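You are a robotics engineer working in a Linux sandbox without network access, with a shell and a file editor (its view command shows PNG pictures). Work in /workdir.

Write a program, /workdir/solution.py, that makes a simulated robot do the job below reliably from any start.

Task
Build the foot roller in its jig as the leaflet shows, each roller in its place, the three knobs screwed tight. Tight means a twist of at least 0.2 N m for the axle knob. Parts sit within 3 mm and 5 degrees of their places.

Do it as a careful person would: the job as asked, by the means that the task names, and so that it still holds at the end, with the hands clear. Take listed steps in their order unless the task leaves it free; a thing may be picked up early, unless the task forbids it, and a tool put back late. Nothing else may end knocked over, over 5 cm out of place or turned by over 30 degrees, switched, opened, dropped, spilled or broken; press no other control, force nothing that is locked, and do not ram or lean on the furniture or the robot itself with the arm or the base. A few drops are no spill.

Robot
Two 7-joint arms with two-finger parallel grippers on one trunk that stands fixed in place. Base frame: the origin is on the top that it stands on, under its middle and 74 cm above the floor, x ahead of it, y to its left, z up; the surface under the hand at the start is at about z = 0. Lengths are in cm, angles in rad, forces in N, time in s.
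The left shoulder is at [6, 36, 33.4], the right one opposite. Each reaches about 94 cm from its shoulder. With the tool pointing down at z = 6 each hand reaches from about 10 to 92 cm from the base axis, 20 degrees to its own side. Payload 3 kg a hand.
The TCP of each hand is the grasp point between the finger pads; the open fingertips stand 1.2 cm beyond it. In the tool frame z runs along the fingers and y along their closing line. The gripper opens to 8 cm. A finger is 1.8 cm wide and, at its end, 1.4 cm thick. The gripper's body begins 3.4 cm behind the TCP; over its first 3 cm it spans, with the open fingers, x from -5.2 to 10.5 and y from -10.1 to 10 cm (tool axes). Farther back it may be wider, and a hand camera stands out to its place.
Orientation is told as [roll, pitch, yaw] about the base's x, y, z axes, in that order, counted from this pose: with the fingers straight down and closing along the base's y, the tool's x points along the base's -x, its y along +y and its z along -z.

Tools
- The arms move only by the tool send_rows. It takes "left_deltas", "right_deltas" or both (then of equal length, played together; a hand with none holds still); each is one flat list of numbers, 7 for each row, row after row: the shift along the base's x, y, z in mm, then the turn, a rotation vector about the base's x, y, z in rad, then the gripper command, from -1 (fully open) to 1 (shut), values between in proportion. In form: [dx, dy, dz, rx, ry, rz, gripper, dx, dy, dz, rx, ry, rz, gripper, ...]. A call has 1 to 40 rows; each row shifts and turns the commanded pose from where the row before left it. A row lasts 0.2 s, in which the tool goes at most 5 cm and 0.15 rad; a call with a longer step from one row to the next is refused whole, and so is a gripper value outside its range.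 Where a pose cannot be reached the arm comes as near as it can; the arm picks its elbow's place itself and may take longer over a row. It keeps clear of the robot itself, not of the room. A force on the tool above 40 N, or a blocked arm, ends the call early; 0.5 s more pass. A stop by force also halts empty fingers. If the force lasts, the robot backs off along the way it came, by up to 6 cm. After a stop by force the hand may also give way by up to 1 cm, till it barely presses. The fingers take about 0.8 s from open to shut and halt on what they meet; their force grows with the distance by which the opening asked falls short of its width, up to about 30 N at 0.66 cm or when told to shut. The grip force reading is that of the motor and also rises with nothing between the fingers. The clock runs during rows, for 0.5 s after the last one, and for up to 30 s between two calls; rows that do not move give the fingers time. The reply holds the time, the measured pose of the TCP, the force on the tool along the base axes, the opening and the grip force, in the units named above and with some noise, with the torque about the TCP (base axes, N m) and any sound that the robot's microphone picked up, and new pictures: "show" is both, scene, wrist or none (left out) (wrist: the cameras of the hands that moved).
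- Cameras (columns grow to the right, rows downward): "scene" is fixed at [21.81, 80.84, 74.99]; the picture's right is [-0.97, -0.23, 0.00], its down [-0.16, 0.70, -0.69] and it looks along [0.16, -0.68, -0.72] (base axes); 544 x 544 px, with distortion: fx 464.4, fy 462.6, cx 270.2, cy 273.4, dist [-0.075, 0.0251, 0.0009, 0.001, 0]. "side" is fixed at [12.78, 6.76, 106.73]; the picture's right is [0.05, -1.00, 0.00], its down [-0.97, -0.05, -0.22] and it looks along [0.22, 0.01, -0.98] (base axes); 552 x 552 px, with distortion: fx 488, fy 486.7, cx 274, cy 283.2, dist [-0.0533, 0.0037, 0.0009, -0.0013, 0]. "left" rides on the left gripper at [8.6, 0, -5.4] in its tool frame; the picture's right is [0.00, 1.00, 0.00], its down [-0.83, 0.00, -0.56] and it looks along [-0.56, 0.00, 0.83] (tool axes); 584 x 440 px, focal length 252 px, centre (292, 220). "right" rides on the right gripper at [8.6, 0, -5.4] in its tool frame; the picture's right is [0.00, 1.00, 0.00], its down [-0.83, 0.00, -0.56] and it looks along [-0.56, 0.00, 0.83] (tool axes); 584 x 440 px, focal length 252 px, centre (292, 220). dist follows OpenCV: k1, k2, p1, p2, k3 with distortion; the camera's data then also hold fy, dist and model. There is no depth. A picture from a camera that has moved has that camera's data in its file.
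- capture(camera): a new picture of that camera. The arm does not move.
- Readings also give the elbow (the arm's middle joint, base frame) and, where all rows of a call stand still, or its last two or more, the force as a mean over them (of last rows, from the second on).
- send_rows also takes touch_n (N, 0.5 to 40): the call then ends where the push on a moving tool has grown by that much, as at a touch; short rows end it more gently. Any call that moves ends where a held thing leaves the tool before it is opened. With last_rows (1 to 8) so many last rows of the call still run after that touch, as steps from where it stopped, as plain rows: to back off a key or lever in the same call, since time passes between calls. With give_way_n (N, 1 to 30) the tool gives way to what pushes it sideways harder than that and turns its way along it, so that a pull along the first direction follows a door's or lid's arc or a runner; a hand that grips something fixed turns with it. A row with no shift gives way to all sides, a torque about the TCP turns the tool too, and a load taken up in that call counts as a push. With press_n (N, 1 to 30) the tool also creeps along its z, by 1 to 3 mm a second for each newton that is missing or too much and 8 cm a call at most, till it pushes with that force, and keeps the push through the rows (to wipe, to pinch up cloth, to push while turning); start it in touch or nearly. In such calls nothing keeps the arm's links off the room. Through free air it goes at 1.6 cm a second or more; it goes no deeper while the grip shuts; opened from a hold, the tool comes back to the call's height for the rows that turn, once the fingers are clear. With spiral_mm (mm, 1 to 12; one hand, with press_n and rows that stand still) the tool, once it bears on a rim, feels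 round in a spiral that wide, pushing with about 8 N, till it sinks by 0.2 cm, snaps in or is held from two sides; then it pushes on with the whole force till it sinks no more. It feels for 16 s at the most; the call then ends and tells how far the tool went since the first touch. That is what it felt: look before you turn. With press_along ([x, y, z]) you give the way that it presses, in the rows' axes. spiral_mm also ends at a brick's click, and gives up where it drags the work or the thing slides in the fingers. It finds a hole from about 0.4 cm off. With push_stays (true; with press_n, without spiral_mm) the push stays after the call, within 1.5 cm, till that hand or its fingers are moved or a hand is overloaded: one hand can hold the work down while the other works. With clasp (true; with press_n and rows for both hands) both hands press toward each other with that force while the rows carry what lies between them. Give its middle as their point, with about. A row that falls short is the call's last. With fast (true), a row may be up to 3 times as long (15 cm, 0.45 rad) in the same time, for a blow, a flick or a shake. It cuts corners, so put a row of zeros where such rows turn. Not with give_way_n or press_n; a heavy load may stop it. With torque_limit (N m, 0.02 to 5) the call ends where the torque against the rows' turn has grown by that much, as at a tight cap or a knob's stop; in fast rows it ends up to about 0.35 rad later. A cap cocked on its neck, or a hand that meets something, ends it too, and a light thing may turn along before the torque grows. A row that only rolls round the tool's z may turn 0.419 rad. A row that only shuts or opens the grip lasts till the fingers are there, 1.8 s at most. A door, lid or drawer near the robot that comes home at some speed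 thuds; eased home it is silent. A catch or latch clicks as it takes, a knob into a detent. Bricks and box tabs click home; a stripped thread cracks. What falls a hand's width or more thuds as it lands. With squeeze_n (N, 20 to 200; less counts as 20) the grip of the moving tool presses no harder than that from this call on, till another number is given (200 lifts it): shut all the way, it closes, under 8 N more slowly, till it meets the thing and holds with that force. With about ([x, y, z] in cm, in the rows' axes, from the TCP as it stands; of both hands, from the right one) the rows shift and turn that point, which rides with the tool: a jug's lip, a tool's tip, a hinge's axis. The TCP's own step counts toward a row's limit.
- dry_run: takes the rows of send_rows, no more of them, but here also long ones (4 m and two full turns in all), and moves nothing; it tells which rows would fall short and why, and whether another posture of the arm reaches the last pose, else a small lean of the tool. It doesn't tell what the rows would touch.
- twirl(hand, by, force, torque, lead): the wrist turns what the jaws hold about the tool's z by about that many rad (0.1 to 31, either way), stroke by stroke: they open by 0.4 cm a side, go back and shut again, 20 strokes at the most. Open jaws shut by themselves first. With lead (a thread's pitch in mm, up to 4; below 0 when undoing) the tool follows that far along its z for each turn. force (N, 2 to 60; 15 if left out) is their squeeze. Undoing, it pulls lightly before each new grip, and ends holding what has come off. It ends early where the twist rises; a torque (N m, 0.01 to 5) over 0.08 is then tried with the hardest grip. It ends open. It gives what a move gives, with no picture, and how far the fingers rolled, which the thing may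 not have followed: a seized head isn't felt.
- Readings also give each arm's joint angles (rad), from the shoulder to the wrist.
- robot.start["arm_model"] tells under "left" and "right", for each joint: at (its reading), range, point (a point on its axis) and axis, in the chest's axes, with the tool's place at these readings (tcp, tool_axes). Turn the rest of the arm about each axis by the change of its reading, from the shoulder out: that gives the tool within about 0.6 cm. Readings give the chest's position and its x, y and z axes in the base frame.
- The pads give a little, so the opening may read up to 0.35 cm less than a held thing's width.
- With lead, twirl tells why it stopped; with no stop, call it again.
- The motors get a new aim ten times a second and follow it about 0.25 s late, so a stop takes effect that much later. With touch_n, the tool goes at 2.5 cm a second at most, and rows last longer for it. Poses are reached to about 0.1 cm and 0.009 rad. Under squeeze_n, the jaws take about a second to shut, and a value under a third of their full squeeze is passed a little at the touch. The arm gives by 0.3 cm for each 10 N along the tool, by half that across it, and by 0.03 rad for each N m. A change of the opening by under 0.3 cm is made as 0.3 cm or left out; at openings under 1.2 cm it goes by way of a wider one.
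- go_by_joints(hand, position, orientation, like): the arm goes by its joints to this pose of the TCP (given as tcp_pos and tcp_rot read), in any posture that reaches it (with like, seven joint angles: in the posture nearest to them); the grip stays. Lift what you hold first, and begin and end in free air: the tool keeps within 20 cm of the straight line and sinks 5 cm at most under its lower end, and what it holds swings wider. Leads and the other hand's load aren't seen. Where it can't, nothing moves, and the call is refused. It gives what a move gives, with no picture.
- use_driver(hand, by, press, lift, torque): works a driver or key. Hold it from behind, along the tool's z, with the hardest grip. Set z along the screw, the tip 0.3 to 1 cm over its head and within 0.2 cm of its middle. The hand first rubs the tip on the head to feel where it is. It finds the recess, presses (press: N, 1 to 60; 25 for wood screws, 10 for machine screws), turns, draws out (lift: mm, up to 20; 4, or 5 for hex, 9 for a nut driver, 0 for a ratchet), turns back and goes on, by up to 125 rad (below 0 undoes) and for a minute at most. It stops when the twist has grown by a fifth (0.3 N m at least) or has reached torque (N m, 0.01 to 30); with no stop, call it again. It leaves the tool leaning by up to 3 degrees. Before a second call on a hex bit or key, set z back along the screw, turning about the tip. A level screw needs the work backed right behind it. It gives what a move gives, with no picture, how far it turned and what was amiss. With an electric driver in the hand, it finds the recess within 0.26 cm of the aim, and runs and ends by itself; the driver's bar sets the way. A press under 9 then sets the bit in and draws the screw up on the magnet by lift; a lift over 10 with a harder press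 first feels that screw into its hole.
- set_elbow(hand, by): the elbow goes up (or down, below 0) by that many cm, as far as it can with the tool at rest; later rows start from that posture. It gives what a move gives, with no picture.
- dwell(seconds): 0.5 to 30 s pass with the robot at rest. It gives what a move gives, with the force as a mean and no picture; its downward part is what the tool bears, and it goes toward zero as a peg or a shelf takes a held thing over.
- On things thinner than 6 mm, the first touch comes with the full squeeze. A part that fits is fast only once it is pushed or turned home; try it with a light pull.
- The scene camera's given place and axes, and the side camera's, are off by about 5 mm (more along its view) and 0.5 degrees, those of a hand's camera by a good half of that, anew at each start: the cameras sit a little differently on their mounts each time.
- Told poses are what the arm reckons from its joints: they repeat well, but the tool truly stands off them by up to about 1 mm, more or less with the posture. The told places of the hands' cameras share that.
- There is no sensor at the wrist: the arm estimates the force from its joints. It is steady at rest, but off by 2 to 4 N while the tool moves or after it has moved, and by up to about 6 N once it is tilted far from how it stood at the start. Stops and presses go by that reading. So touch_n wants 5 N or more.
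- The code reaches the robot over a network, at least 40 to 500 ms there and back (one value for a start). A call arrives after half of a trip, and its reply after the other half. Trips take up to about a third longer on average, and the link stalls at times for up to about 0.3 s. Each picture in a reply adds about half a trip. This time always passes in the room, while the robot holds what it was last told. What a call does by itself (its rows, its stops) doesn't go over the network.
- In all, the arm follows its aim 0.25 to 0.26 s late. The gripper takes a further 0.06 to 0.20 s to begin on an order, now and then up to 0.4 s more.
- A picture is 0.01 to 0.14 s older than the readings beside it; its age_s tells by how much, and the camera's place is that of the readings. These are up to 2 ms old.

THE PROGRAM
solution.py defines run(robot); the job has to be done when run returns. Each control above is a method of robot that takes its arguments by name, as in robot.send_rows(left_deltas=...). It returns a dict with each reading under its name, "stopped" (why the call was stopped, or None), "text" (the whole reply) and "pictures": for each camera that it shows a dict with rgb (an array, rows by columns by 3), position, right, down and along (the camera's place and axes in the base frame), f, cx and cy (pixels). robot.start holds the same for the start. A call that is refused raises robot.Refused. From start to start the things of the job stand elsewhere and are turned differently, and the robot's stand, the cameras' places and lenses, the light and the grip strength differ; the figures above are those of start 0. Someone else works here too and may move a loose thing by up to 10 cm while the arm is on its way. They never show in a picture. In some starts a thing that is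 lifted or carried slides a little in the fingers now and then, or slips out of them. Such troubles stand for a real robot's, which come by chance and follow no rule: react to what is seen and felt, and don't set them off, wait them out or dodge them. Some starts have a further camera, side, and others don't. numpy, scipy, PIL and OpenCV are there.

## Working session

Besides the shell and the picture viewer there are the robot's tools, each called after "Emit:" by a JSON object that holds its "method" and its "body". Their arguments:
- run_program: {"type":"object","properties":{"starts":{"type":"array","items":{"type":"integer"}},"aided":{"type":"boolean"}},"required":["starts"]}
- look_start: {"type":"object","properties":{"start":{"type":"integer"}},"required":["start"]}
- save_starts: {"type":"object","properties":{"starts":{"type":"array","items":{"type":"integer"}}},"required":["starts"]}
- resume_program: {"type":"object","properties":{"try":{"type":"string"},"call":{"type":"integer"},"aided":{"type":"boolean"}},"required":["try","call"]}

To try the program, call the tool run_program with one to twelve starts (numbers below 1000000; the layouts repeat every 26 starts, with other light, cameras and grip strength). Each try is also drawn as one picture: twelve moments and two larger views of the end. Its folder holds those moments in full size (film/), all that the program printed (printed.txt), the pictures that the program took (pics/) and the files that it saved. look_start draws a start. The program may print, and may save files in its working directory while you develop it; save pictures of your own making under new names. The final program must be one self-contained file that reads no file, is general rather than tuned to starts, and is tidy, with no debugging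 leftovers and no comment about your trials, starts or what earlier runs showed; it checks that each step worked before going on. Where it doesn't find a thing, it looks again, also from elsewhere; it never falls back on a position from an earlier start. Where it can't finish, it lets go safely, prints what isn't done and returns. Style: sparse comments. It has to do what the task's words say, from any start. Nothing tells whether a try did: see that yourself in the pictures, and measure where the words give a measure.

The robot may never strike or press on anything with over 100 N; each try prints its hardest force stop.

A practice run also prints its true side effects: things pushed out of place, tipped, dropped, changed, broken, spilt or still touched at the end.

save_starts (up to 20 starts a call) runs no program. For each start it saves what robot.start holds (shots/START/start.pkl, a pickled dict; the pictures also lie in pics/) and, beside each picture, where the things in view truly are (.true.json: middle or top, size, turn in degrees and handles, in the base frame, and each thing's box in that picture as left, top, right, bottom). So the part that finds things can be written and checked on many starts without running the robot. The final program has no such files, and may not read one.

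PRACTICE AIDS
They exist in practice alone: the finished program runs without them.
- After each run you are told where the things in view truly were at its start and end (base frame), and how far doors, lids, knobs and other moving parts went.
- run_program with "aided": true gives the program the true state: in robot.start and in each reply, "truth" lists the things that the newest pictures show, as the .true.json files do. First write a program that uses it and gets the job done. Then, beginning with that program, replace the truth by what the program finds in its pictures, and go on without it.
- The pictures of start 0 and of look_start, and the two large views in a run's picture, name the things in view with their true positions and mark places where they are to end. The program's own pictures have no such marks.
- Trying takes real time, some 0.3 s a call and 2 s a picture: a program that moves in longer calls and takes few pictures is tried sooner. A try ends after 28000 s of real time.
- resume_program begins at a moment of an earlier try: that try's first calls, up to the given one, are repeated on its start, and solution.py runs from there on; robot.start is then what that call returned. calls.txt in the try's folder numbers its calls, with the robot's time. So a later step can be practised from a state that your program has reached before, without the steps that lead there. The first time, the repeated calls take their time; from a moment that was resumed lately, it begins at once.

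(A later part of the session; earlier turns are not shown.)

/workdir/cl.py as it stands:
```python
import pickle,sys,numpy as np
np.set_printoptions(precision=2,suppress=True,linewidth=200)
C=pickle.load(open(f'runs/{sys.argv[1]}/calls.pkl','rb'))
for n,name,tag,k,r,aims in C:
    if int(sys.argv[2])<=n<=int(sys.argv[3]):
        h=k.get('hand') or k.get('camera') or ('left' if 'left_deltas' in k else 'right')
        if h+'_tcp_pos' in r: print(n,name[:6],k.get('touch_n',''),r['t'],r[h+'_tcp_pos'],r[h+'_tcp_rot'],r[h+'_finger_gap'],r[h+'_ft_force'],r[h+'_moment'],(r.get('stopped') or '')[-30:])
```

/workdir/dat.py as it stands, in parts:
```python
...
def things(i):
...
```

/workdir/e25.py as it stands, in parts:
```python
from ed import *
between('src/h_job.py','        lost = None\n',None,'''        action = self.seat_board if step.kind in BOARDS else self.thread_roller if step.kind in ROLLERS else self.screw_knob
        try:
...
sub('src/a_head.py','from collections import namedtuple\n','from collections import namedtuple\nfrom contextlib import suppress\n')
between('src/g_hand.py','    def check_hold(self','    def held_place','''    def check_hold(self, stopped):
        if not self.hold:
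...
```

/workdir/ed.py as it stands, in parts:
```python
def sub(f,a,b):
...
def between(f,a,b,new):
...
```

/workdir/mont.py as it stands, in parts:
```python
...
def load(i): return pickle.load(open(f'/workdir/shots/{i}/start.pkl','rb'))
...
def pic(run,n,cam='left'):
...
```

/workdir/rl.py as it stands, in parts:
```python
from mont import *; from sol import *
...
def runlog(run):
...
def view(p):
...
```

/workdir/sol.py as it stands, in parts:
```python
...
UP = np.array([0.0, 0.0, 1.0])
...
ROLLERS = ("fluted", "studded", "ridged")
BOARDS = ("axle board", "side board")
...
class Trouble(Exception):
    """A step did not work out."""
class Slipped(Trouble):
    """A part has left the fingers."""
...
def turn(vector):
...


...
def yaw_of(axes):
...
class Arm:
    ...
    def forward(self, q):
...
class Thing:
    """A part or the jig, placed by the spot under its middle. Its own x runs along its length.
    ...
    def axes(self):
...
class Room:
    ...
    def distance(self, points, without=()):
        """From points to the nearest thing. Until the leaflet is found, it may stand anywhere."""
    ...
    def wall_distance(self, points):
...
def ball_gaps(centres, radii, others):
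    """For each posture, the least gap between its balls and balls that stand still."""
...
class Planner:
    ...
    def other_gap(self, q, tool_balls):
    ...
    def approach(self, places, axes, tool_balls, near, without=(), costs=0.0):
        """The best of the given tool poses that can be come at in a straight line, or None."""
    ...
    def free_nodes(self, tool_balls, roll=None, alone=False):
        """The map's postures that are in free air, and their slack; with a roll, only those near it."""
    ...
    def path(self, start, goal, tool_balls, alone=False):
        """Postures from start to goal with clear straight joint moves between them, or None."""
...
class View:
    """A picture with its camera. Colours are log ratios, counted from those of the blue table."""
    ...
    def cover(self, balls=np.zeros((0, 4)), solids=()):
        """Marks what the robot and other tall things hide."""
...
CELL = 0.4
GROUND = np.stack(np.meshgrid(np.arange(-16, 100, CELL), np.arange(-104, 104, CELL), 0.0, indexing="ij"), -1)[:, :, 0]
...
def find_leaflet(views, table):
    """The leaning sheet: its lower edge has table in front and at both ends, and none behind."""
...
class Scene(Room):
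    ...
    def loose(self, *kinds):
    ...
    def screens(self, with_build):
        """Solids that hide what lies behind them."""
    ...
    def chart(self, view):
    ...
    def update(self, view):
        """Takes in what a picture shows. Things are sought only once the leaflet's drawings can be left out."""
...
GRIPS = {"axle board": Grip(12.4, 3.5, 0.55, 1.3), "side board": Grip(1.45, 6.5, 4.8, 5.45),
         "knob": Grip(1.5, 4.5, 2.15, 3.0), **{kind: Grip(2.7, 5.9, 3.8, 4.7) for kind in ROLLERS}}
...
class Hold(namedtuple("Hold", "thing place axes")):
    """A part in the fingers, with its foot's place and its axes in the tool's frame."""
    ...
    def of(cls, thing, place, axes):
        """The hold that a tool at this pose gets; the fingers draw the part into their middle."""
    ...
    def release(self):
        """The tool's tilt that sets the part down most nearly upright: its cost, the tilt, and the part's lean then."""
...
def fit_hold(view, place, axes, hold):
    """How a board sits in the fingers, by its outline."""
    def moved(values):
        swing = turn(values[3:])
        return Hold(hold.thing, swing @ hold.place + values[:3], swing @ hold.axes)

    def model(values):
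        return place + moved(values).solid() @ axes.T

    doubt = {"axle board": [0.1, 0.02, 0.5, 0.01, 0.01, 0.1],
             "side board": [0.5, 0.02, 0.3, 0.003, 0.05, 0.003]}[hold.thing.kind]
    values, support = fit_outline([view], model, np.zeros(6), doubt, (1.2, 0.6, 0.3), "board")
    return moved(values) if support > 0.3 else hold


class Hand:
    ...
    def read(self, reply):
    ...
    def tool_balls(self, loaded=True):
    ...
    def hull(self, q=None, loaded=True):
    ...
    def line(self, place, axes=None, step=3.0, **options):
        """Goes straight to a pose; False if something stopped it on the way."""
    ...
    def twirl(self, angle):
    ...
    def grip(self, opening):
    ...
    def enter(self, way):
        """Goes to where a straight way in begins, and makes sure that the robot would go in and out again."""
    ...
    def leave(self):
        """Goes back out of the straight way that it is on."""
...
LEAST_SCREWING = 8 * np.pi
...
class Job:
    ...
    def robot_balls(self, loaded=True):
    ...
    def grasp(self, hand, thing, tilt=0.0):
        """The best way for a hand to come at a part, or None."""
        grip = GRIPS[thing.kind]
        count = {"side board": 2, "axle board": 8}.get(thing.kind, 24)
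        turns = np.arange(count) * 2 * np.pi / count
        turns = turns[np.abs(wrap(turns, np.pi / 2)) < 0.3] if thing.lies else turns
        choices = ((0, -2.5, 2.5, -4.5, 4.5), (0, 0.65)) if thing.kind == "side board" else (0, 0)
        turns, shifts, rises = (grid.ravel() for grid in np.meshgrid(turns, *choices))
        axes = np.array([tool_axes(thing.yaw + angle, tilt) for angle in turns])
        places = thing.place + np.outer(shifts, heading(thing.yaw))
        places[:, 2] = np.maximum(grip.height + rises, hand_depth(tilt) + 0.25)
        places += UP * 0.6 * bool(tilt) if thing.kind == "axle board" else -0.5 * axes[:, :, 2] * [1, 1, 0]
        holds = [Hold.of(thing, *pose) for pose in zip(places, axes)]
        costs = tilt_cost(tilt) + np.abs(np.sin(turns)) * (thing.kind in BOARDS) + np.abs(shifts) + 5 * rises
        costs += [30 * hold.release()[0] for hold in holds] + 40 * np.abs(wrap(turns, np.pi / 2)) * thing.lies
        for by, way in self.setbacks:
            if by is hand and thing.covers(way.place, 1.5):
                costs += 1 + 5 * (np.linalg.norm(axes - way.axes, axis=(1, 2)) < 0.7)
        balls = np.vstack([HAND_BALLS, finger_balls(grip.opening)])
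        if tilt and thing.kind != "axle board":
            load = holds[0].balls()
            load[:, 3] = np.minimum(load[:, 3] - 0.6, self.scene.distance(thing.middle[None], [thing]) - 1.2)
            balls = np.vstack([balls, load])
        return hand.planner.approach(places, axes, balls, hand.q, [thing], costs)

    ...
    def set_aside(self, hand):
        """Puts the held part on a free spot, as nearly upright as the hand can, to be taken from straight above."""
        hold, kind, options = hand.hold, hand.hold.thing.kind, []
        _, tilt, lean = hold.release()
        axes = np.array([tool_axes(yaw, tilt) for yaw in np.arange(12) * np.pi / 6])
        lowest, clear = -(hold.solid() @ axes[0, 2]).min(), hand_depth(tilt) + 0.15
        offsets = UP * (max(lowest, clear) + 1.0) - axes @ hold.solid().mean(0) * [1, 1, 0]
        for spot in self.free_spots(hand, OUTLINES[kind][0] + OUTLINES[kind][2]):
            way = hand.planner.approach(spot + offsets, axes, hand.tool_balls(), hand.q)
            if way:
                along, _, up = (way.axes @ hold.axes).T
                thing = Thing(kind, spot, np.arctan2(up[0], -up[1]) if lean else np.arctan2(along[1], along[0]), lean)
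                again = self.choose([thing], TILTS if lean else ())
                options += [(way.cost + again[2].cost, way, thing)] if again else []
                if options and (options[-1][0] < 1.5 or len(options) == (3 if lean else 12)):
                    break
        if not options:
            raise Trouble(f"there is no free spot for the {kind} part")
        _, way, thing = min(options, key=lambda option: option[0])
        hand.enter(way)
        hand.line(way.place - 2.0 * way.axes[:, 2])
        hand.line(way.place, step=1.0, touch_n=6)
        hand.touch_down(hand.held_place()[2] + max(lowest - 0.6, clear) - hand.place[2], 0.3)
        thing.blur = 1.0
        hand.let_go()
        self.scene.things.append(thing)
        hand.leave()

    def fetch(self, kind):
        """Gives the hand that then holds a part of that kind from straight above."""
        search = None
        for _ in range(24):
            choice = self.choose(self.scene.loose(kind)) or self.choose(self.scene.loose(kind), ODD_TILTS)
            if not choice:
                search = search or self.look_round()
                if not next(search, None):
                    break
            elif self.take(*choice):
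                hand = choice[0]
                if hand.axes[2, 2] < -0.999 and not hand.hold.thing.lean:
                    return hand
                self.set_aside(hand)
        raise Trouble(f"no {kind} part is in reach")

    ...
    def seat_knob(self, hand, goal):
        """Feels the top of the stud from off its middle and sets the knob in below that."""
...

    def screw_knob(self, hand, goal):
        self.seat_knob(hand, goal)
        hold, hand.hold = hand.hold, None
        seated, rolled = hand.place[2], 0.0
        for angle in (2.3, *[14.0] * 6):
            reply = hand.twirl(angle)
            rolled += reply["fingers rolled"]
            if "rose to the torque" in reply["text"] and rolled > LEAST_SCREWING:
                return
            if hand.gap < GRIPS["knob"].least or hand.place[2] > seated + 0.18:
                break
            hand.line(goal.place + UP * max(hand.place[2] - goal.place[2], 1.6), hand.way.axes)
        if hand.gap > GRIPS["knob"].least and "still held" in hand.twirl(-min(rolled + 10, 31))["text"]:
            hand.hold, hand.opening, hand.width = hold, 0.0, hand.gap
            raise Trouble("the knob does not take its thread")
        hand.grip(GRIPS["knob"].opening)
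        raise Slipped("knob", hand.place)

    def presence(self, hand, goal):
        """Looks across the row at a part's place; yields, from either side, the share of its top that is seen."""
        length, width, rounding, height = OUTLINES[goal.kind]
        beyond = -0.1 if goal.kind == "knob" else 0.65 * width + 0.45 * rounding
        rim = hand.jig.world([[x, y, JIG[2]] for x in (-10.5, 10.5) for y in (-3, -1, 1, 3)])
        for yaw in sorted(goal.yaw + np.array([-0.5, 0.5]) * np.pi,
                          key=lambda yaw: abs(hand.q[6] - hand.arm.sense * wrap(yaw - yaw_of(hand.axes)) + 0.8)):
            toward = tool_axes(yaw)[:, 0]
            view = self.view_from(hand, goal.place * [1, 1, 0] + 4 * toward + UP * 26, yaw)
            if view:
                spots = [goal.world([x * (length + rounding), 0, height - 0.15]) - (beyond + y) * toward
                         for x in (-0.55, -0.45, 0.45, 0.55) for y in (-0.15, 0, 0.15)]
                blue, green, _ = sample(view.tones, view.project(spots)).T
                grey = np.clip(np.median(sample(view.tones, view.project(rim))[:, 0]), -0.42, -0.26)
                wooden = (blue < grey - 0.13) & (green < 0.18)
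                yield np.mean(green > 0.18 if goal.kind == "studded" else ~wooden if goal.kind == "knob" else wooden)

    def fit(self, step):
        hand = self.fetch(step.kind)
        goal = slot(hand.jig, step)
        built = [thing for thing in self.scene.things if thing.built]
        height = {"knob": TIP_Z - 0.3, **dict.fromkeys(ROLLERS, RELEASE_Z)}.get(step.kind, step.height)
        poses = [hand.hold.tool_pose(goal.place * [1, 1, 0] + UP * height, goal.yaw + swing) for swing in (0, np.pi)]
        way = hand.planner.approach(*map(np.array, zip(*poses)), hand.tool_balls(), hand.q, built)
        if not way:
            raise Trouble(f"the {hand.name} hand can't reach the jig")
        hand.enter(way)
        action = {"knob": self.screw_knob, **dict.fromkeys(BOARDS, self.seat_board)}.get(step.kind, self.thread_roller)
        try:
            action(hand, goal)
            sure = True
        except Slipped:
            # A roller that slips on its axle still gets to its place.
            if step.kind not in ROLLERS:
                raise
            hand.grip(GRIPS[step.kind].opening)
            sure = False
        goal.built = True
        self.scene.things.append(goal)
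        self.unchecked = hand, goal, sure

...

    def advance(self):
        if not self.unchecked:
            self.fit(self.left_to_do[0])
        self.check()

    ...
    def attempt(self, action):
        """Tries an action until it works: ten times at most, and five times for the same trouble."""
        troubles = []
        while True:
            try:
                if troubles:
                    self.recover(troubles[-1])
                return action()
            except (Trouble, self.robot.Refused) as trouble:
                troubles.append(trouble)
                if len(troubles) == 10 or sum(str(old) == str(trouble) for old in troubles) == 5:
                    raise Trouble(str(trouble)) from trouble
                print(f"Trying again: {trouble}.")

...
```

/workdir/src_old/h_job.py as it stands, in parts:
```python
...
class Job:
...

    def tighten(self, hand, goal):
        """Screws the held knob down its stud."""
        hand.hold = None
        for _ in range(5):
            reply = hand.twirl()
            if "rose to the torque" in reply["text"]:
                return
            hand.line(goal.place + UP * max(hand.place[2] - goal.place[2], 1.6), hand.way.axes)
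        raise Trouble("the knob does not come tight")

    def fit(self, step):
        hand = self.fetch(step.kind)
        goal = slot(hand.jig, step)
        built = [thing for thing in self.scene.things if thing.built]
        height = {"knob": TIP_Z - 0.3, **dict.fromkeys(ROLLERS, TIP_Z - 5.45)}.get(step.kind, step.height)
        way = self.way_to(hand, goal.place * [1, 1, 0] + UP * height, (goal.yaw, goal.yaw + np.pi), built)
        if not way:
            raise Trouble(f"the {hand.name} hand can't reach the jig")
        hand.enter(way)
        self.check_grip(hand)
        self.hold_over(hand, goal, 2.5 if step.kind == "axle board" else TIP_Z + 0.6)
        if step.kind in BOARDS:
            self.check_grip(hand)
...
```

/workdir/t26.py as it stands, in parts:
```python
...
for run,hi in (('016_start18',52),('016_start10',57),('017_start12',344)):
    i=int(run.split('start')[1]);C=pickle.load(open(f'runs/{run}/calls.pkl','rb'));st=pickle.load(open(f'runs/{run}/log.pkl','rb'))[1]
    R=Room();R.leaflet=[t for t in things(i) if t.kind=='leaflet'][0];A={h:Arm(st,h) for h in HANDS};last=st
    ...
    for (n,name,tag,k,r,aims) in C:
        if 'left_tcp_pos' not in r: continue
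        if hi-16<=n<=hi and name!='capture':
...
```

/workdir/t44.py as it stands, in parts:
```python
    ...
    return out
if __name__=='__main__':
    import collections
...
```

```bash
cd /workdir && python3 cl.py 026_start60 49 93 | cut -c1-120; cat > t46.py <<'E'
from rl import *
import sys
class R:
    class Refused(Exception): pass
def replay(run,upto):
    """scene from the pictures up to call number upto; arms as at that call"""
    P=runlog(run);r=R();r.start=dict(P[0]['st']);J=Job(r);S=J.scene
    C=pickle.load(open(f'runs/{run}/calls.pkl','rb'))
    for cam in ('scene','side','left','right'):
        try: v=View(pic(run,0,cam))
        except Exception as e: continue
        v.cover(J.robot_balls());S.chart(v)
    V=[view(p) for p in P if p['tag']=='survey']
    for v in V: S.chart(v)
    S.leaflet=find_leaflet(V,S.table)
    for p in P:
        if p['n']<=upto and not p['hold']:
            v=view(p);v.cover(solids=S.screens(False));S.update(v)
    for n,name,tag,k,r,aims in C:
        if n<=upto and 'left_tcp_pos' in r:
            for h in J.hands: h.read(r);h.aim=h.place,h.axes;h.opening=h.gap
    for h in J.hands: h.jig=S.jig
    return J
if __name__=='__main__':
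    J=replay('026_start60',74);S=J.scene
    print([(t.kind,t.place[:2]) for t in S.things],S.leaflet.place,S.leaflet.yaw)
    for h in J.hands: print(h.q,h.place)
    im=np.dstack([S.table*120]*3).astype(np.uint8);im[S.wall_distance(GROUND)<0]=(0,0,120)
    im[(S.distance((GROUND+UP).reshape(-1,3))<0).reshape(im.shape[:2])]=(0,255,255)
    for h,c in zip(J.hands,((255,0,0),(0,255,0))):
        for b in h.hull(): cv2.circle(im,(int((b[1]+104)/CELL),int((b[0]+16)/CELL)),int(b[3]/CELL),c,1)
        n,s=h.planner.free_nodes(h.tool_balls(),alone=True)
        for p in h.arm.forward(n)[0]: cv2.circle(im,(int((p[1]+104)/CELL),int((p[0]+16)/CELL)),2,c,-1)
    cv2.imwrite('v/a.png',cv2.resize(im[::-1,::-1],None,fx=2.5,fy=2.5))
E
python3 t46.py
```

```text
50 send_r  100.5 [37.54, 26.28, 47.97] [0.002, 0.002, 1.374] 3.54 [-0.1, 1.1, -0.2] [0.02, -0.06, -0.03] 
51 go_by_  103.2 [50.03, -36.08, 36.94] [-0.002, -0.002, 0.621] 8.01 [0.1, 1.9, -0.8] [-0.37, -0.18, -0.03] 
52 go_by_  105.0 [31.67, -0.2, 36.76] [0.06, 0.248, 0.525] 3.54 [1.8, 2.5, -0.5] [-0.16, 0.3, -0.07] 
53 go_by_  106.9 [7.76, -15.37, 21.03] [0.005, 0.452, -0.203] 3.54 [0.4, 1.4, 0.5] [-0.11, -0.09, 0.05] 
56 send_r  108.9 [5.97, -15.05, 17.26] [0.001, 0.454, -0.201] 3.54 [0.1, 1.8, 1.5] [-0.06, -0.08, 0.19] 
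58 send_r  110.2 [6.01, -15.07, 16.63] [0.001, 0.454, -0.201] 3.54 [-0.3, 2.3, 1.0] [-0.14, -0.2, 0.3] 
59 send_r 8 112.6 [4.26, -14.83, 12.97] [0.003, 0.454, -0.201] 3.54 [0.0, 1.4, 1.9] [-0.07, -0.17, 0.08] 
60 send_r  114.3 [4.29, -14.76, 12.99] [0.001, 0.454, -0.201] 0.94 [0.5, 1.6, 1.4] [-0.17, -0.22, 0.09] 
61 send_r  115.3 [4.3, -14.79, 13.97] [0.003, 0.452, -0.201] 0.94 [0.1, 1.5, -2.0] [-0.33, -0.02, -0.11] 
62 send_r  116.6 [7.66, -15.43, 21.15] [0.004, 0.454, -0.201] 0.94 [-0.6, 1.8, -2.1] [-0.2, -0.26, -0.19] 
63 go_by_  121.0 [33.27, 17.4, 47.98] [-0.002, 0.0, 0.096] 0.94 [0.3, 0.6, 0.1] [-0.08, -0.05, 0.02] 
64 go_by_  123.1 [34.44, 28.6, 24.81] [0.002, 0.452, -0.522] 0.94 [-0.5, 3.0, -2.3] [-0.11, -0.16, 0.18] 
65 go_by_  124.3 [34.46, 28.54, 19.85] [0.004, 0.45, -0.52] 0.94 [0.8, 2.4, -0.9] [-0.14, 0.05, 0.21] 
67 send_r  125.7 [32.74, 29.54, 15.83] [0.004, 0.45, -0.522] 0.94 [1.5, 1.9, -1.0] [-0.37, -0.12, 0.18] 
68 send_r 6 127.2 [31.99, 30.02, 13.99] [0.002, 0.452, -0.522] 0.94 [-0.7, 0.7, 0.0] [0.0, -0.37, 0.15] 
69 send_r 6 129.1 [31.98, 30.01, 13.12] [0.002, 0.452, -0.522] 0.94 [1.6, 1.5, -0.5] [-0.13, 0.03, 0.16] , as far along 
70 send_r 9 130.4 [32.0, 29.99, 13.12] [0.002, 0.45, -0.522] 0.94 [1.5, 1.9, 1.6] [-0.26, -0.02, 0.19] , as far along as
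71 send_r  131.5 [32.0, 29.99, 13.12] [0.002, 0.45, -0.522] 3.54 [1.5, 1.4, 0.9] [-0.18, -0.03, 0.06] 
72 send_r  132.8 [34.73, 28.39, 19.66] [0.002, 0.448, -0.522] 3.54 [-0.5, 1.8, 0.1] [-0.18, -0.11, -0.01] 
73 send_r  134.5 [50.05, -36.02, 36.94] [-0.002, -0.002, 0.621] 3.46 [-0.5, 0.5, -1.7] [-0.27, -0.24, 0.1] 
74 go_by_  147.6 [8.33, 3.06, 36.99] [0.002, 0.0, -0.808] 3.54 [1.7, 2.6, 1.4] [-0.26, 0.09, -0.1] 
75 send_r  148.7 [50.05, -36.02, 36.94] [-0.002, -0.002, 0.621] 3.46 [-0.4, 0.3, -1.7] [-0.23, -0.25, 0.09] 
76 send_r  160.9 [50.05, -36.02, 36.94] [-0.002, -0.002, 0.621] 3.46 [-0.7, 0.3, -1.8] [-0.24, -0.27, 0.09] 
77 send_r  171.9 [50.05, -36.02, 36.94] [-0.002, -0.002, 0.621] 3.46 [-0.8, 0.1, -1.8] [-0.21, -0.28, 0.11] 
78 send_r  183.3 [8.37, 3.06, 36.98] [0.0, 0.0, -0.808] 3.54 [1.7, 2.6, 1.5] [-0.27, 0.1, -0.1] 
79 go_by_  186.6 [27.16, 12.04, 27.69] [-0.151, 0.018, -1.856] 3.54 [0.4, 1.1, 0.3] [-0.23, -0.07, 0.19] 
80 go_by_  189.9 [33.84, 30.5, 19.21] [0.0, -0.3, -2.881] 3.54 [-0.4, -0.1, 1.7] [-0.05, -0.2, -0.03] 
83 send_r  192.4 [33.84, 30.49, 19.21] [0.0, -0.3, -2.88] 3.54 [-0.5, 0.0, 1.7] [-0.06, -0.22, -0.04] 
84 go_by_  193.3 [33.26, 30.83, 19.2] [0.0, -0.3, -2.88] 3.54 [1.1, 1.2, 1.0] [0.07, -0.04, -0.11] 
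87 send_r  194.9 [32.73, 30.74, 17.56] [0.0, -0.302, -2.878] 3.54 [2.0, 0.8, 1.8] [-0.1, 0.17, 0.1] 
89 send_r  196.2 [32.54, 30.65, 16.85] [0.0, -0.3, -2.88] 3.54 [1.1, 2.4, 2.6] [-0.21, -0.02, 0.0] 
90 send_r 8 198.6 [31.28, 30.28, 12.95] [0.0, -0.302, -2.88] 3.54 [0.0, 2.9, 1.7] [-0.2, -0.01, 0.28] 
91 send_r  199.9 [31.32, 30.29, 12.99] [0.0, -0.302, -2.88] 0.94 [-0.1, 3.0, 1.5] [-0.21, -0.1, 0.23] 
92 send_r  200.8 [31.33, 30.35, 14.01] [0.0, -0.3, -2.88] 0.94 [0.4, 1.9, -1.0] [-0.26, -0.11, -0.17] 
93 send_r  202.0 [32.9, 30.8, 19.31] [0.0, -0.302, -2.88] 0.94 [1.0, 2.4, -2.1] [-0.27, -0.05, -0.04] 
[('jig', array([ 36.2 , -11.61])), ('side board', array([29.03,  8.72])), ('fluted', array([ 43.89, -54.46])), ('studded', array([18.28, -9.29])), ('fluted', array([ 51.77, -43.59])), ('ridged', array([ 64.54, -37.84])), ('fluted', array([ 57.44, -31.95])), ('fluted', array([ 29.08, -42.55])), ('knob', array([ 35.54, -26.54])), ('studded', array([ 54.16, -20.62])), ('studded', array([47.56, -8.71])), ('studded', array([ 45.88, -25.3 ])), ('knob', array([13.74,  8.72])), ('axle board', array([  4.29, -14.76])), ('knob', array([ 24.35, -17.25]))] [52.26 -2.8   0.  ] -0.7912065744693079
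[ 1.46 -0.72  0.04  2.63  0.02  1.24  0.67] [ 8.33  3.06 36.99]
[ 0.86 -0.5  -0.76  2.33 -0.36  1.21 -0.32] [ 50.05 -36.02  36.94]
```

View /workdir/v/a.png

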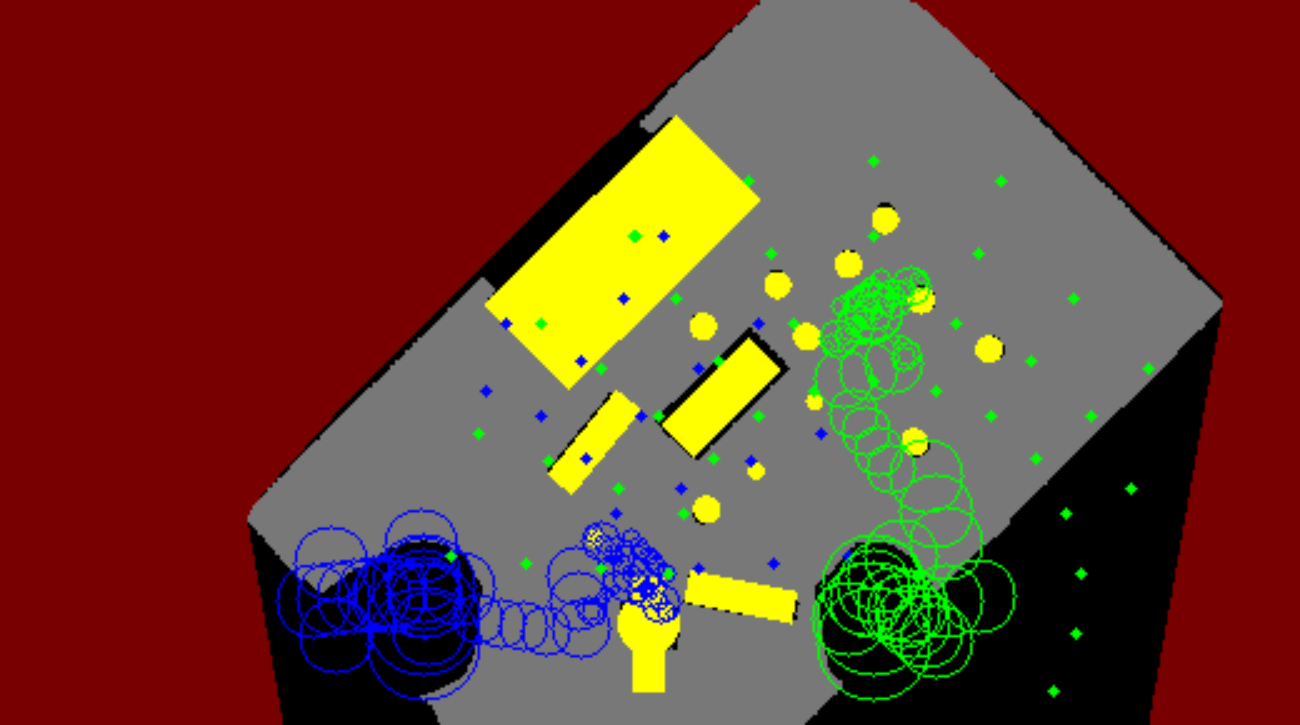

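```bash
cd /workdir && cat > t47.py <<'E'
from t46 import *
import time
J=replay('026_start60',74);S=J.scene;L,Rr=J.hands
ab=S.loose('axle board')[0];S.things.remove(ab)
t=Thing('axle board',[32,30,0],0.9);S.things.append(t)
goal=np.array([1.2,0.61,0,1.5,0,1.04,0.15])
Rr.planner.other=L.hull()
print('goal gap',Rr.planner.other_gap(goal[None],Rr.tool_balls()),Rr.planner.slack(goal[None],Rr.tool_balls()),Rr.planner.slack(goal[None],Rr.tool_balls(),alone=True))
for h in J.hands:
  for tilt in (0,0.25,-0.3):
    w=J.grasp(h,t,tilt);print(h.name,tilt,w and w.cost)
w=J.grasp(Rr,t,0);print(Rr.planner.other_gap(w.postures,Rr.tool_balls()))
t0=time.time();print(Rr.planner.path(Rr.q,w.postures[-1],Rr.tool_balls()),time.time()-t0)
balls=Rr.hull(w.postures)
nodes,slack=L.planner.free_nodes(L.tool_balls(),alone=True)
c,r,link=L.arm.balls(nodes,L.tool_balls())
g=ball_gaps(c[:,link>1],r[link>1],balls);k=np.argsort(-g)[:8];print(np.c_[g[k],slack[k],nodes[k],L.arm.forward(nodes[k])[0]])
E
python3 t47.py
```

```text
goal gap 1.2453351263887305 [-2.75] [3.16]
left 0 None
left 0.25 9.039926536162879
left -0.3 7.3133146909762425
right 0 3.269060821089155
right 0.25 9.095011978184617
right -0.3 6.400303025770962
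-0.5274241193832045
[array([ 0.86, -0.5 , -0.76,  2.33, -0.36,  1.21, -0.32]), array([ 1.2 ,  0.61,  0.  ,  1.5 , -0.  ,  1.04,  0.3 ])] 0.007445335388183594
[[ 10.44   1.6    2.74   0.63  -0.8    1.6    0.48   1.13  -3.25 -28.3  -22.7   25.  ]
 [ 10.44   1.6    2.74   0.63  -0.8    1.6    0.48   1.13   1.68 -28.31 -22.7   25.  ]
 [ 10.44   1.6    2.74   0.63  -0.8    1.6    0.48   1.13  -0.29 -28.31 -22.69  25.  ]
 [ 10.44   1.6    2.74   0.63  -0.8    1.6    0.48   1.13   0.69 -28.31 -22.69  25.  ]
 [ 10.44   1.6    2.74   0.63  -0.8    1.6    0.48   1.13  -1.28 -28.3  -22.69  25.  ]
 [ 10.44   1.6    2.74   0.63  -0.8    1.6    0.48   1.13  -2.26 -28.3  -22.69  25.  ]
 [  7.93   2.07   1.67  -0.61  -0.8    2.06  -0.42   1.53  -2.26  42.34  11.17  48.  ]
 [  7.85   0.64   0.3   -0.38   0.     2.09  -0.     1.43   0.69  48.06  23.01  48.  ]]
```

```bash
cd /workdir && cat t21.py; python3 t21.py 016 017 018 019 020 021 022 023 024 025 026 2>&1 | cut -c1-170 | tail -70
```

```text
import pickle,sys,numpy as np
np.set_printoptions(precision=2,suppress=True,linewidth=200)
for run in sys.argv[1:]:
    try: C=pickle.load(open(f'runs/{run}/calls.pkl','rb'))
    except Exception as e: print(run,e);continue
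    for i,(n,name,tag,k,r,aims) in enumerate(C):
        if r.get('stopped') and 'left the tool' in r['stopped']:
            h=k.get('hand') or ('left' if 'left_deltas' in k else 'right')
            print('==',run)
            for (n,name,tag,k,r,aims) in C[max(0,i-3):i+2]:
                if h+'_tcp_pos' in r: print('  ',n,name,tag,r['t'],r[h+'_tcp_pos'],r[h+'_finger_gap'],r[h+'_finger_force'],r[h+'_ft_force'],r.get('stopped'),r.get('sound'))
print([k for k in r])
016 [Errno 2] No such file or directory: 'runs/016/calls.pkl'
017 [Errno 2] No such file or directory: 'runs/017/calls.pkl'
018 [Errno 2] No such file or directory: 'runs/018/calls.pkl'
019 [Errno 2] No such file or directory: 'runs/019/calls.pkl'
020 [Errno 2] No such file or directory: 'runs/020/calls.pkl'
021 [Errno 2] No such file or directory: 'runs/021/calls.pkl'
022 [Errno 2] No such file or directory: 'runs/022/calls.pkl'
023 [Errno 2] No such file or directory: 'runs/023/calls.pkl'
024 [Errno 2] No such file or directory: 'runs/024/calls.pkl'
025 [Errno 2] No such file or directory: 'runs/025/calls.pkl'
026 [Errno 2] No such file or directory: 'runs/026/calls.pkl'
Traceback (most recent call last):
  File "/workdir/t21.py", line 12, in <module>
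    print([k for k in r])
                      ^
NameError: name 'r' is not defined
```

```bash
cd /workdir && for f in runs/01[3-9]*/out.txt runs/02*/out.txt; do n=$(grep -c "^Trying again.*slipped" $f); if [ $n -gt 0 ]; then echo "$f: $(grep '^Trying again.*slipped' $f | sed 's/Trying again: the //; s/ part slipped.*//' | tr '\n' ',')"; fi; done; ls -d runs/01[3-9]* runs/02* | wc -l; grep -h "left the tool" runs/02*/out.txt | cut -c1-150 | head -50; grep -h "^Trying again" runs/02*/out.txt | sort | uniq -c
```

```text
runs/013_start1/out.txt: fluted,
runs/013_start18/out.txt: fluted,
runs/016_start1/out.txt: studded,knob,knob,
runs/016_start10/out.txt: axle board,side board,
runs/016_start18/out.txt: ridged,fluted,
runs/016_start21/out.txt: studded,studded,studded,
runs/016_start3/out.txt: axle board,
runs/016_start9/out.txt: ridged,
runs/021_start21/out.txt: knob,
runs/022_start20/out.txt: fluted,
runs/022_start5/out.txt: fluted,studded,
runs/023_start22/out.txt: studded,
runs/023_start24/out.txt: fluted,studded,studded,fluted,fluted,studded,fluted,
runs/023_start25/out.txt: knob,knob,
runs/023_start26/out.txt: axle board,
runs/023_start30/out.txt: studded,studded,
runs/023_start41/out.txt: fluted,
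runs/023_start45/out.txt: fluted,fluted,
runs/026_start53/out.txt: knob,
runs/026_start57/out.txt: studded,studded,studded,
runs/026_start66/out.txt: studded,
runs/026_start72/out.txt: side board,
runs/026_start75/out.txt: axle board,fluted,
63
  #194 go_by_joints {} [ 44.99 -43.48  17.09] F[-0.4, -0.1, -0.1] gap 0.0 stopped (right hand): the held thing left the tool; the commanded pose is no
  #118 send_rows {} [25.24 10.06 10.59] F[1.5, 0.5, 0.8] gap 0.0 stopped in row 4 (right hand): the held thing left the tool; the commanded pose is no
  #147 go_by_joints {} [ 41.54 -13.82  21.18] F[0.6, 1.3, 1.3] gap 0.08 stopped (left hand): the held thing left the tool; the commanded pose is now t
  #231 send_rows {} [ 12.97 -15.33   9.67] F[-0.8, -1.3, -1.7] gap 0.56 stopped in row 4 (right hand): the held thing left the tool; the commanded pos
  #124 send_rows {} [ 35.23 -28.91  17.95] F[-0.3, 1.6, 0.0] gap 2.22 stopped in row 6 (left hand): the held thing left the tool; the commanded pose i
  #75 go_by_joints {} [ 40.9  -13.8   18.89] F[0.2, 0.5, 1.3] gap 0.0 stopped (right hand): the held thing left the tool; the commanded pose is now th
  #109 send_rows {} [46.19 -2.43 12.7 ] F[1.5, 1.1, 0.9] gap 0.0 stopped in row 5 (right hand): the held thing left the tool; the commanded pose is no
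  #125 send_rows {} [ 38.49 -10.89  17.67] F[-0.2, 0.6, 1.1] gap 0.0 stopped in row 6 (right hand): the held thing left the tool; the commanded pose i
  #183 go_by_joints {} [ 41.55 -24.12  19.31] F[1.4, 0.2, 1.2] gap 0.0 stopped (right hand): the held thing left the tool; the commanded pose is now t
  #200 send_rows {} [ 16.46 -14.11  16.25] F[-1.7, -1.0, -1.7] gap 0.68 stopped in row 6 (left hand): the held thing left the tool; the commanded pose
  #240 send_rows {} [53.96 42.09 17.95] F[-1.8, -1.1, -0.8] gap 2.42 stopped in row 6 (left hand): the held thing left the tool; the commanded pose is
  #394 send_rows {} [ 41.93 -10.08  17.  ] F[0.3, -0.1, 3.3] gap 1.56 stopped in row 6 (right hand): the held thing left the tool; the commanded pose 
  #53 send_rows {} [33.74 34.49  9.1 ] F[-2.8, 0.9, -0.2] gap 0.0 stopped in row 3 (right hand): the held thing left the tool; the commanded pose is n
  #275 send_rows {} [12.13 13.09 10.25] F[0.3, 1.0, -0.9] gap 0.43 stopped in row 4 (right hand): the held thing left the tool; the commanded pose is 
  #295 send_rows {} [11.17 12.03 12.13] F[-0.7, 1.6, -0.7] gap 0.0 stopped in row 4 (right hand): the held thing left the tool; the commanded pose is 
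  #141 send_rows {} [ 54.78 -67.69  14.78] F[1.0, -1.8, -1.1] gap 0.0 stopped in row 5 (right hand): the held thing left the tool; the commanded pose 
  #341 send_rows {} [25.97  7.99 17.95] F[0.6, -0.6, -2.1] gap 0.49 stopped in row 6 (right hand): the held thing left the tool; the commanded pose is
  #237 send_rows {} [ 12.39 -12.74  10.43] F[0.8, 1.8, -0.2] gap 0.51 stopped in row 4 (left hand): the held thing left the tool; the commanded pose i
  #257 send_rows {} [ 11.77 -14.18  11.48] F[0.9, 1.4, -1.4] gap 0.0 stopped in row 4 (left hand): the held thing left the tool; the commanded pose is
  #277 send_rows {} [ 12.72 -14.67  15.78] F[0.6, 1.3, -0.8] gap 0.0 stopped in row 5 (left hand): the held thing left the tool; the commanded pose is
  #180 send_rows {} [ 37.17 -26.22  10.61] F[1.3, 1.2, -1.0] gap 0.4 stopped in row 4 (right hand): the held thing left the tool; the commanded pose i
  #302 go_by_joints {} [48.23 37.97 21.87] F[-0.3, -1.2, 1.6] gap 0.0 stopped (left hand): the held thing left the tool; the commanded pose is now the
  #63 send_rows {} [27.61  3.54  9.03] F[0.8, 1.0, -2.3] gap 0.0 stopped in row 3 (right hand): the held thing left the tool; the commanded pose is no
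  #246 send_rows {} [ 23.35 -54.08  11.42] F[-1.0, -0.2, -0.9] gap 0.93 stopped in row 5 (right hand): the held thing left the tool; the commanded pos
      8 Trying again: no fluted part is in reach.
      8 Trying again: no knob part is in reach.
      2 Trying again: the axle board part slipped out of the fingers.
     10 Trying again: the fluted part slipped out of the fingers.
      4 Trying again: the knob does not go onto its stud.
      4 Trying again: the knob part slipped out of the fingers.
      5 Trying again: the left arm finds no clear way.
      3 Trying again: the right arm can't go on.
      4 Trying again: the right arm finds no clear way.
      1 Trying again: the side board part slipped out of the fingers.
     11 Trying again: the studded part slipped out of the fingers.
```

```bash
cd /workdir && cp -r src src_026 && cat ed.py && cat > e26.py <<'E'
from ed import *
sub('g_hand.py','''    """How a board sits in the fingers, by its outline."""
    def moved(values):
        swing = turn(values[3:])
        return Hold(hold.thing, swing @ hold.place + values[:3], swing @ hold.axes)
''','''    """How a board sits in the fingers, by its outline."""
    level = turn([0.0, -hold.release()[1], 0.0])

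    def moved(values):
        swing = turn(level @ values[3:])
        return Hold(hold.thing, swing @ hold.place + level @ values[:3], swing @ hold.axes)
''')
sub('h_job.py','costs += 1 + 5 * (np','costs += 2 + 5 * (np')
sub('h_job.py','''            way = hand.planner.approach(spot + offsets, axes, hand.tool_balls(), hand.q)
            if way:
''','''            if any(by is hand and np.linalg.norm((old.place - spot)[:2]) < 8 for by, old in self.setbacks):
                continue
            way = hand.planner.approach(spot + offsets, axes, hand.tool_balls(), hand.q)
            if way:
''')
sub('h_job.py','options += [(way.cost + again[2].cost, way, thing)] if again else []','options += [(way.cost + again[2].cost + (again[0] is not hand), way, thing)] if again else []')
sub('h_job.py','''        _, way, thing = min(options, key=lambda option: option[0])
        hand.enter(way)
''','''        _, way, thing = min(options, key=lambda option: option[0])
        self.setbacks.append((hand, way))
        hand.enter(way)
        self.setbacks.pop()
''')
sub('h_job.py','''        """Gives the hand that then holds a part of that kind from straight above."""''','''        """Gives the hand that then holds a part of that kind, in a way that it can be fitted."""''')
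sub('h_job.py','''                if hand.axes[2, 2] < -0.999 and not hand.hold.thing.lean:''','''                if kind == "axle board" or (hand.axes[2, 2] < -0.999 and not hand.hold.thing.lean):''')
between('h_job.py','    def screw_knob(self','    def presence(self','''    def tighten(self, hand, goal):
        """Screws down the knob that sits on its stud between the fingers."""
        hand.hold, seated, rolled = None, hand.place[2], 0.0
        for angle in (2.3, *[14.0] * 6):
            reply = hand.twirl(angle)
            rolled += reply["fingers rolled"]
            if "rose to the torque" in reply["text"] and rolled > LEAST_SCREWING:
                return
            if hand.gap < GRIPS["knob"].least or hand.place[2] > seated + 0.18:
                break
            hand.line(goal.place + UP * max(hand.place[2] - goal.place[2], 1.6), hand.way.axes)
        if hand.gap > GRIPS["knob"].least and "still held" in hand.twirl(-min(rolled + 10, 31))["text"]:
            knob = Thing("knob", hand.place - UP * GRIPS["knob"].height, yaw_of(hand.axes))
            hand.hold, hand.opening, hand.width = Hold.of(knob, hand.place, hand.axes), 0.0, hand.gap
            raise Trouble("the knob does not take its thread")
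        raise Slipped("knob", hand.place)

    def screw_knob(self, hand, goal):
        self.seat_knob(hand, goal)
        self.tighten(hand, goal)

''')
sub('h_job.py','''            # A roller that slips on its axle still gets to its place.
            if step.kind not in ROLLERS:
''','''            # What slips on its axle may still get to its place.
            if step.kind in BOARDS:
''')
between('h_job.py','        self.unchecked = hand, goal, sure','    def advance(self','''        self.unchecked = hand, way, goal, sure

    def check(self):
        """Strikes the last step off the list, unless the part is not seen in its place."""
        hand, way, goal, sure = self.unchecked
        hand.leave()
        present = sure
        for share in self.presence(hand, goal):
            present = share > (0.1 if sure else 0.6)
            if present:
                break
        if present and goal.kind == "knob" and not sure:
            hand.enter(way)
            hand.line(way.place + UP * 2)
            hand.line(way.place, step=1.0, touch_n=8)
            self.tighten(hand, goal)
        self.unchecked = None
        if not present:
            self.scene.things.remove(goal)
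            raise Slipped(goal.kind, goal.place)
        self.left_to_do.pop(0)

''')
sub('h_job.py','''ten times at most, and five times for the same trouble''','''fifteen times at most, and seven times for the same trouble''')
sub('h_job.py','''len(troubles) == 10 or sum(str(old) == str(trouble) for old in troubles) == 5''','''len(troubles) == 15 or sum(str(old) == str(trouble) for old in troubles) == 7''')
E
python3 e26.py && sh mk.sh && python3 -c "import sol" && awk 'length>120' sol.py; grep -n "tilt0\.[1-9]\|tilt1\." runs/02[236]*/out.txt | grep "axle board" | cut -c1-140
```

```text
def sub(f,a,b):
    f='/workdir/'+f;s=open(f).read();assert s.count(a)==1,(f,a,s.count(a));open(f,'w').write(s.replace(a,b))
def between(f,a,b,new):
    f='/workdir/'+f;s=open(f).read();assert s.count(a)==1,(f,a,s.count(a));i=s.index(a);j=s.index(b,i+1) if b else len(s);open(f,'w').write(s[:i]+new+s[j:])
runs/022_start20/out.txt:12:#59 t100 cpu15 pic17 take right axle board@[27.34 41.97] cost8.2 tilt0.30 yaw2.7
runs/023_start30/out.txt:12:#60 t107 cpu14 pic18 take left axle board@[24.72 55.12] cost7.3 tilt0.30 yaw-2.2
runs/023_start30/out.txt:14:#65 t116 cpu14 pic19 take left axle board@[25.55 55.34] cost6.3 tilt0.30 yaw-1.4
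runs/023_start42/out.txt:8:#35 t58 cpu14 pic14 take right axle board@[26.72 41.47] cost9.0 tilt0.30 yaw2.1
runs/026_start60/out.txt:8:#49 t94 cpu18 pic19 take left axle board@[  3.96 -14.65] cost9.5 tilt0.45 yaw-0.2
runs/026_start60/out.txt:32:#77 t172 cpu63 pic21 take left axle board@[32. 30.] cost8.1 tilt0.30 yaw-2.9
runs/026_start60/out.txt:34:#82 t190 cpu64 pic22 take left axle board@[31.38 30.33] cost6.8 tilt0.30 yaw-2.9
runs/026_start69/out.txt:11:#61 t119 cpu14 pic18 take left axle board@[26.66 50.92] cost6.8 tilt0.30 yaw-2.2
runs/026_start72/out.txt:10:#60 t98 cpu16 pic18 take right axle board@[27.27 41.9 ] cost8.2 tilt0.30 yaw2.7Traceback (most recent call last):
  File "/workdir/e26.py", line 2, in <module>
    sub('g_hand.py','''    """How a board sits in the fingers, by its outline."""
    ~~~^^^^^^^^^^^^^^^^^^^^^^^^^^^^^^^^^^^^^^^^^^^^^^^^^^^^^^^^^^^^^^^^^^^^^^^^^^
        def moved(values):
        ^^^^^^^^^^^^^^^^^^
    ...<7 lines>...
            return Hold(hold.thing, swing @ hold.place + level @ values[:3], swing @ hold.axes)
            ^^^^^^^^^^^^^^^^^^^^^^^^^^^^^^^^^^^^^^^^^^^^^^^^^^^^^^^^^^^^^^^^^^^^^^^^^^^^^^^^^^^
    ''')
    ^^^^
  File "/workdir/ed.py", line 2, in sub
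    f='/workdir/'+f;s=open(f).read();assert s.count(a)==1,(f,a,s.count(a));open(f,'w').write(s.replace(a,b))
                      ~~~~^^^
FileNotFoundError: [Errno 2] No such file or directory: '/workdir/g_hand.py'
```

```bash
cd /workdir && sed -i "s#'g_hand.py'#'src/g_hand.py'#; s#'h_job.py'#'src/h_job.py'#" e26.py && python3 - <<'E'
s=open('/workdir/e26.py').read()
s=s.replace('''            raise Trouble("the knob does not take its thread")
        raise Slipped''','''            raise Trouble("the knob does not take its thread")
        hand.grip(GRIPS["knob"].opening)
        raise Slipped''')
open('/workdir/e26.py','w').write(s)
E
python3 e26.py && cp dev.py dev_plain.py && cat >> dev.py <<'E'
_tighten=Job.tighten
def _tighten2(self,hand,goal):
    print('  tighten',self.robot.n)
    if not getattr(self,'faulted',0):
        self.faulted=1;hand.hold=None;hand.twirl(2.3);hand.twirl(-12.3);raise Slipped('knob',hand.place)
    return _tighten(self,hand,goal)
Job.tighten=_tighten2
E
sh mk.sh && python3 -c "import sol" && awk 'length>120' sol.py
```

```text
(no output)
```

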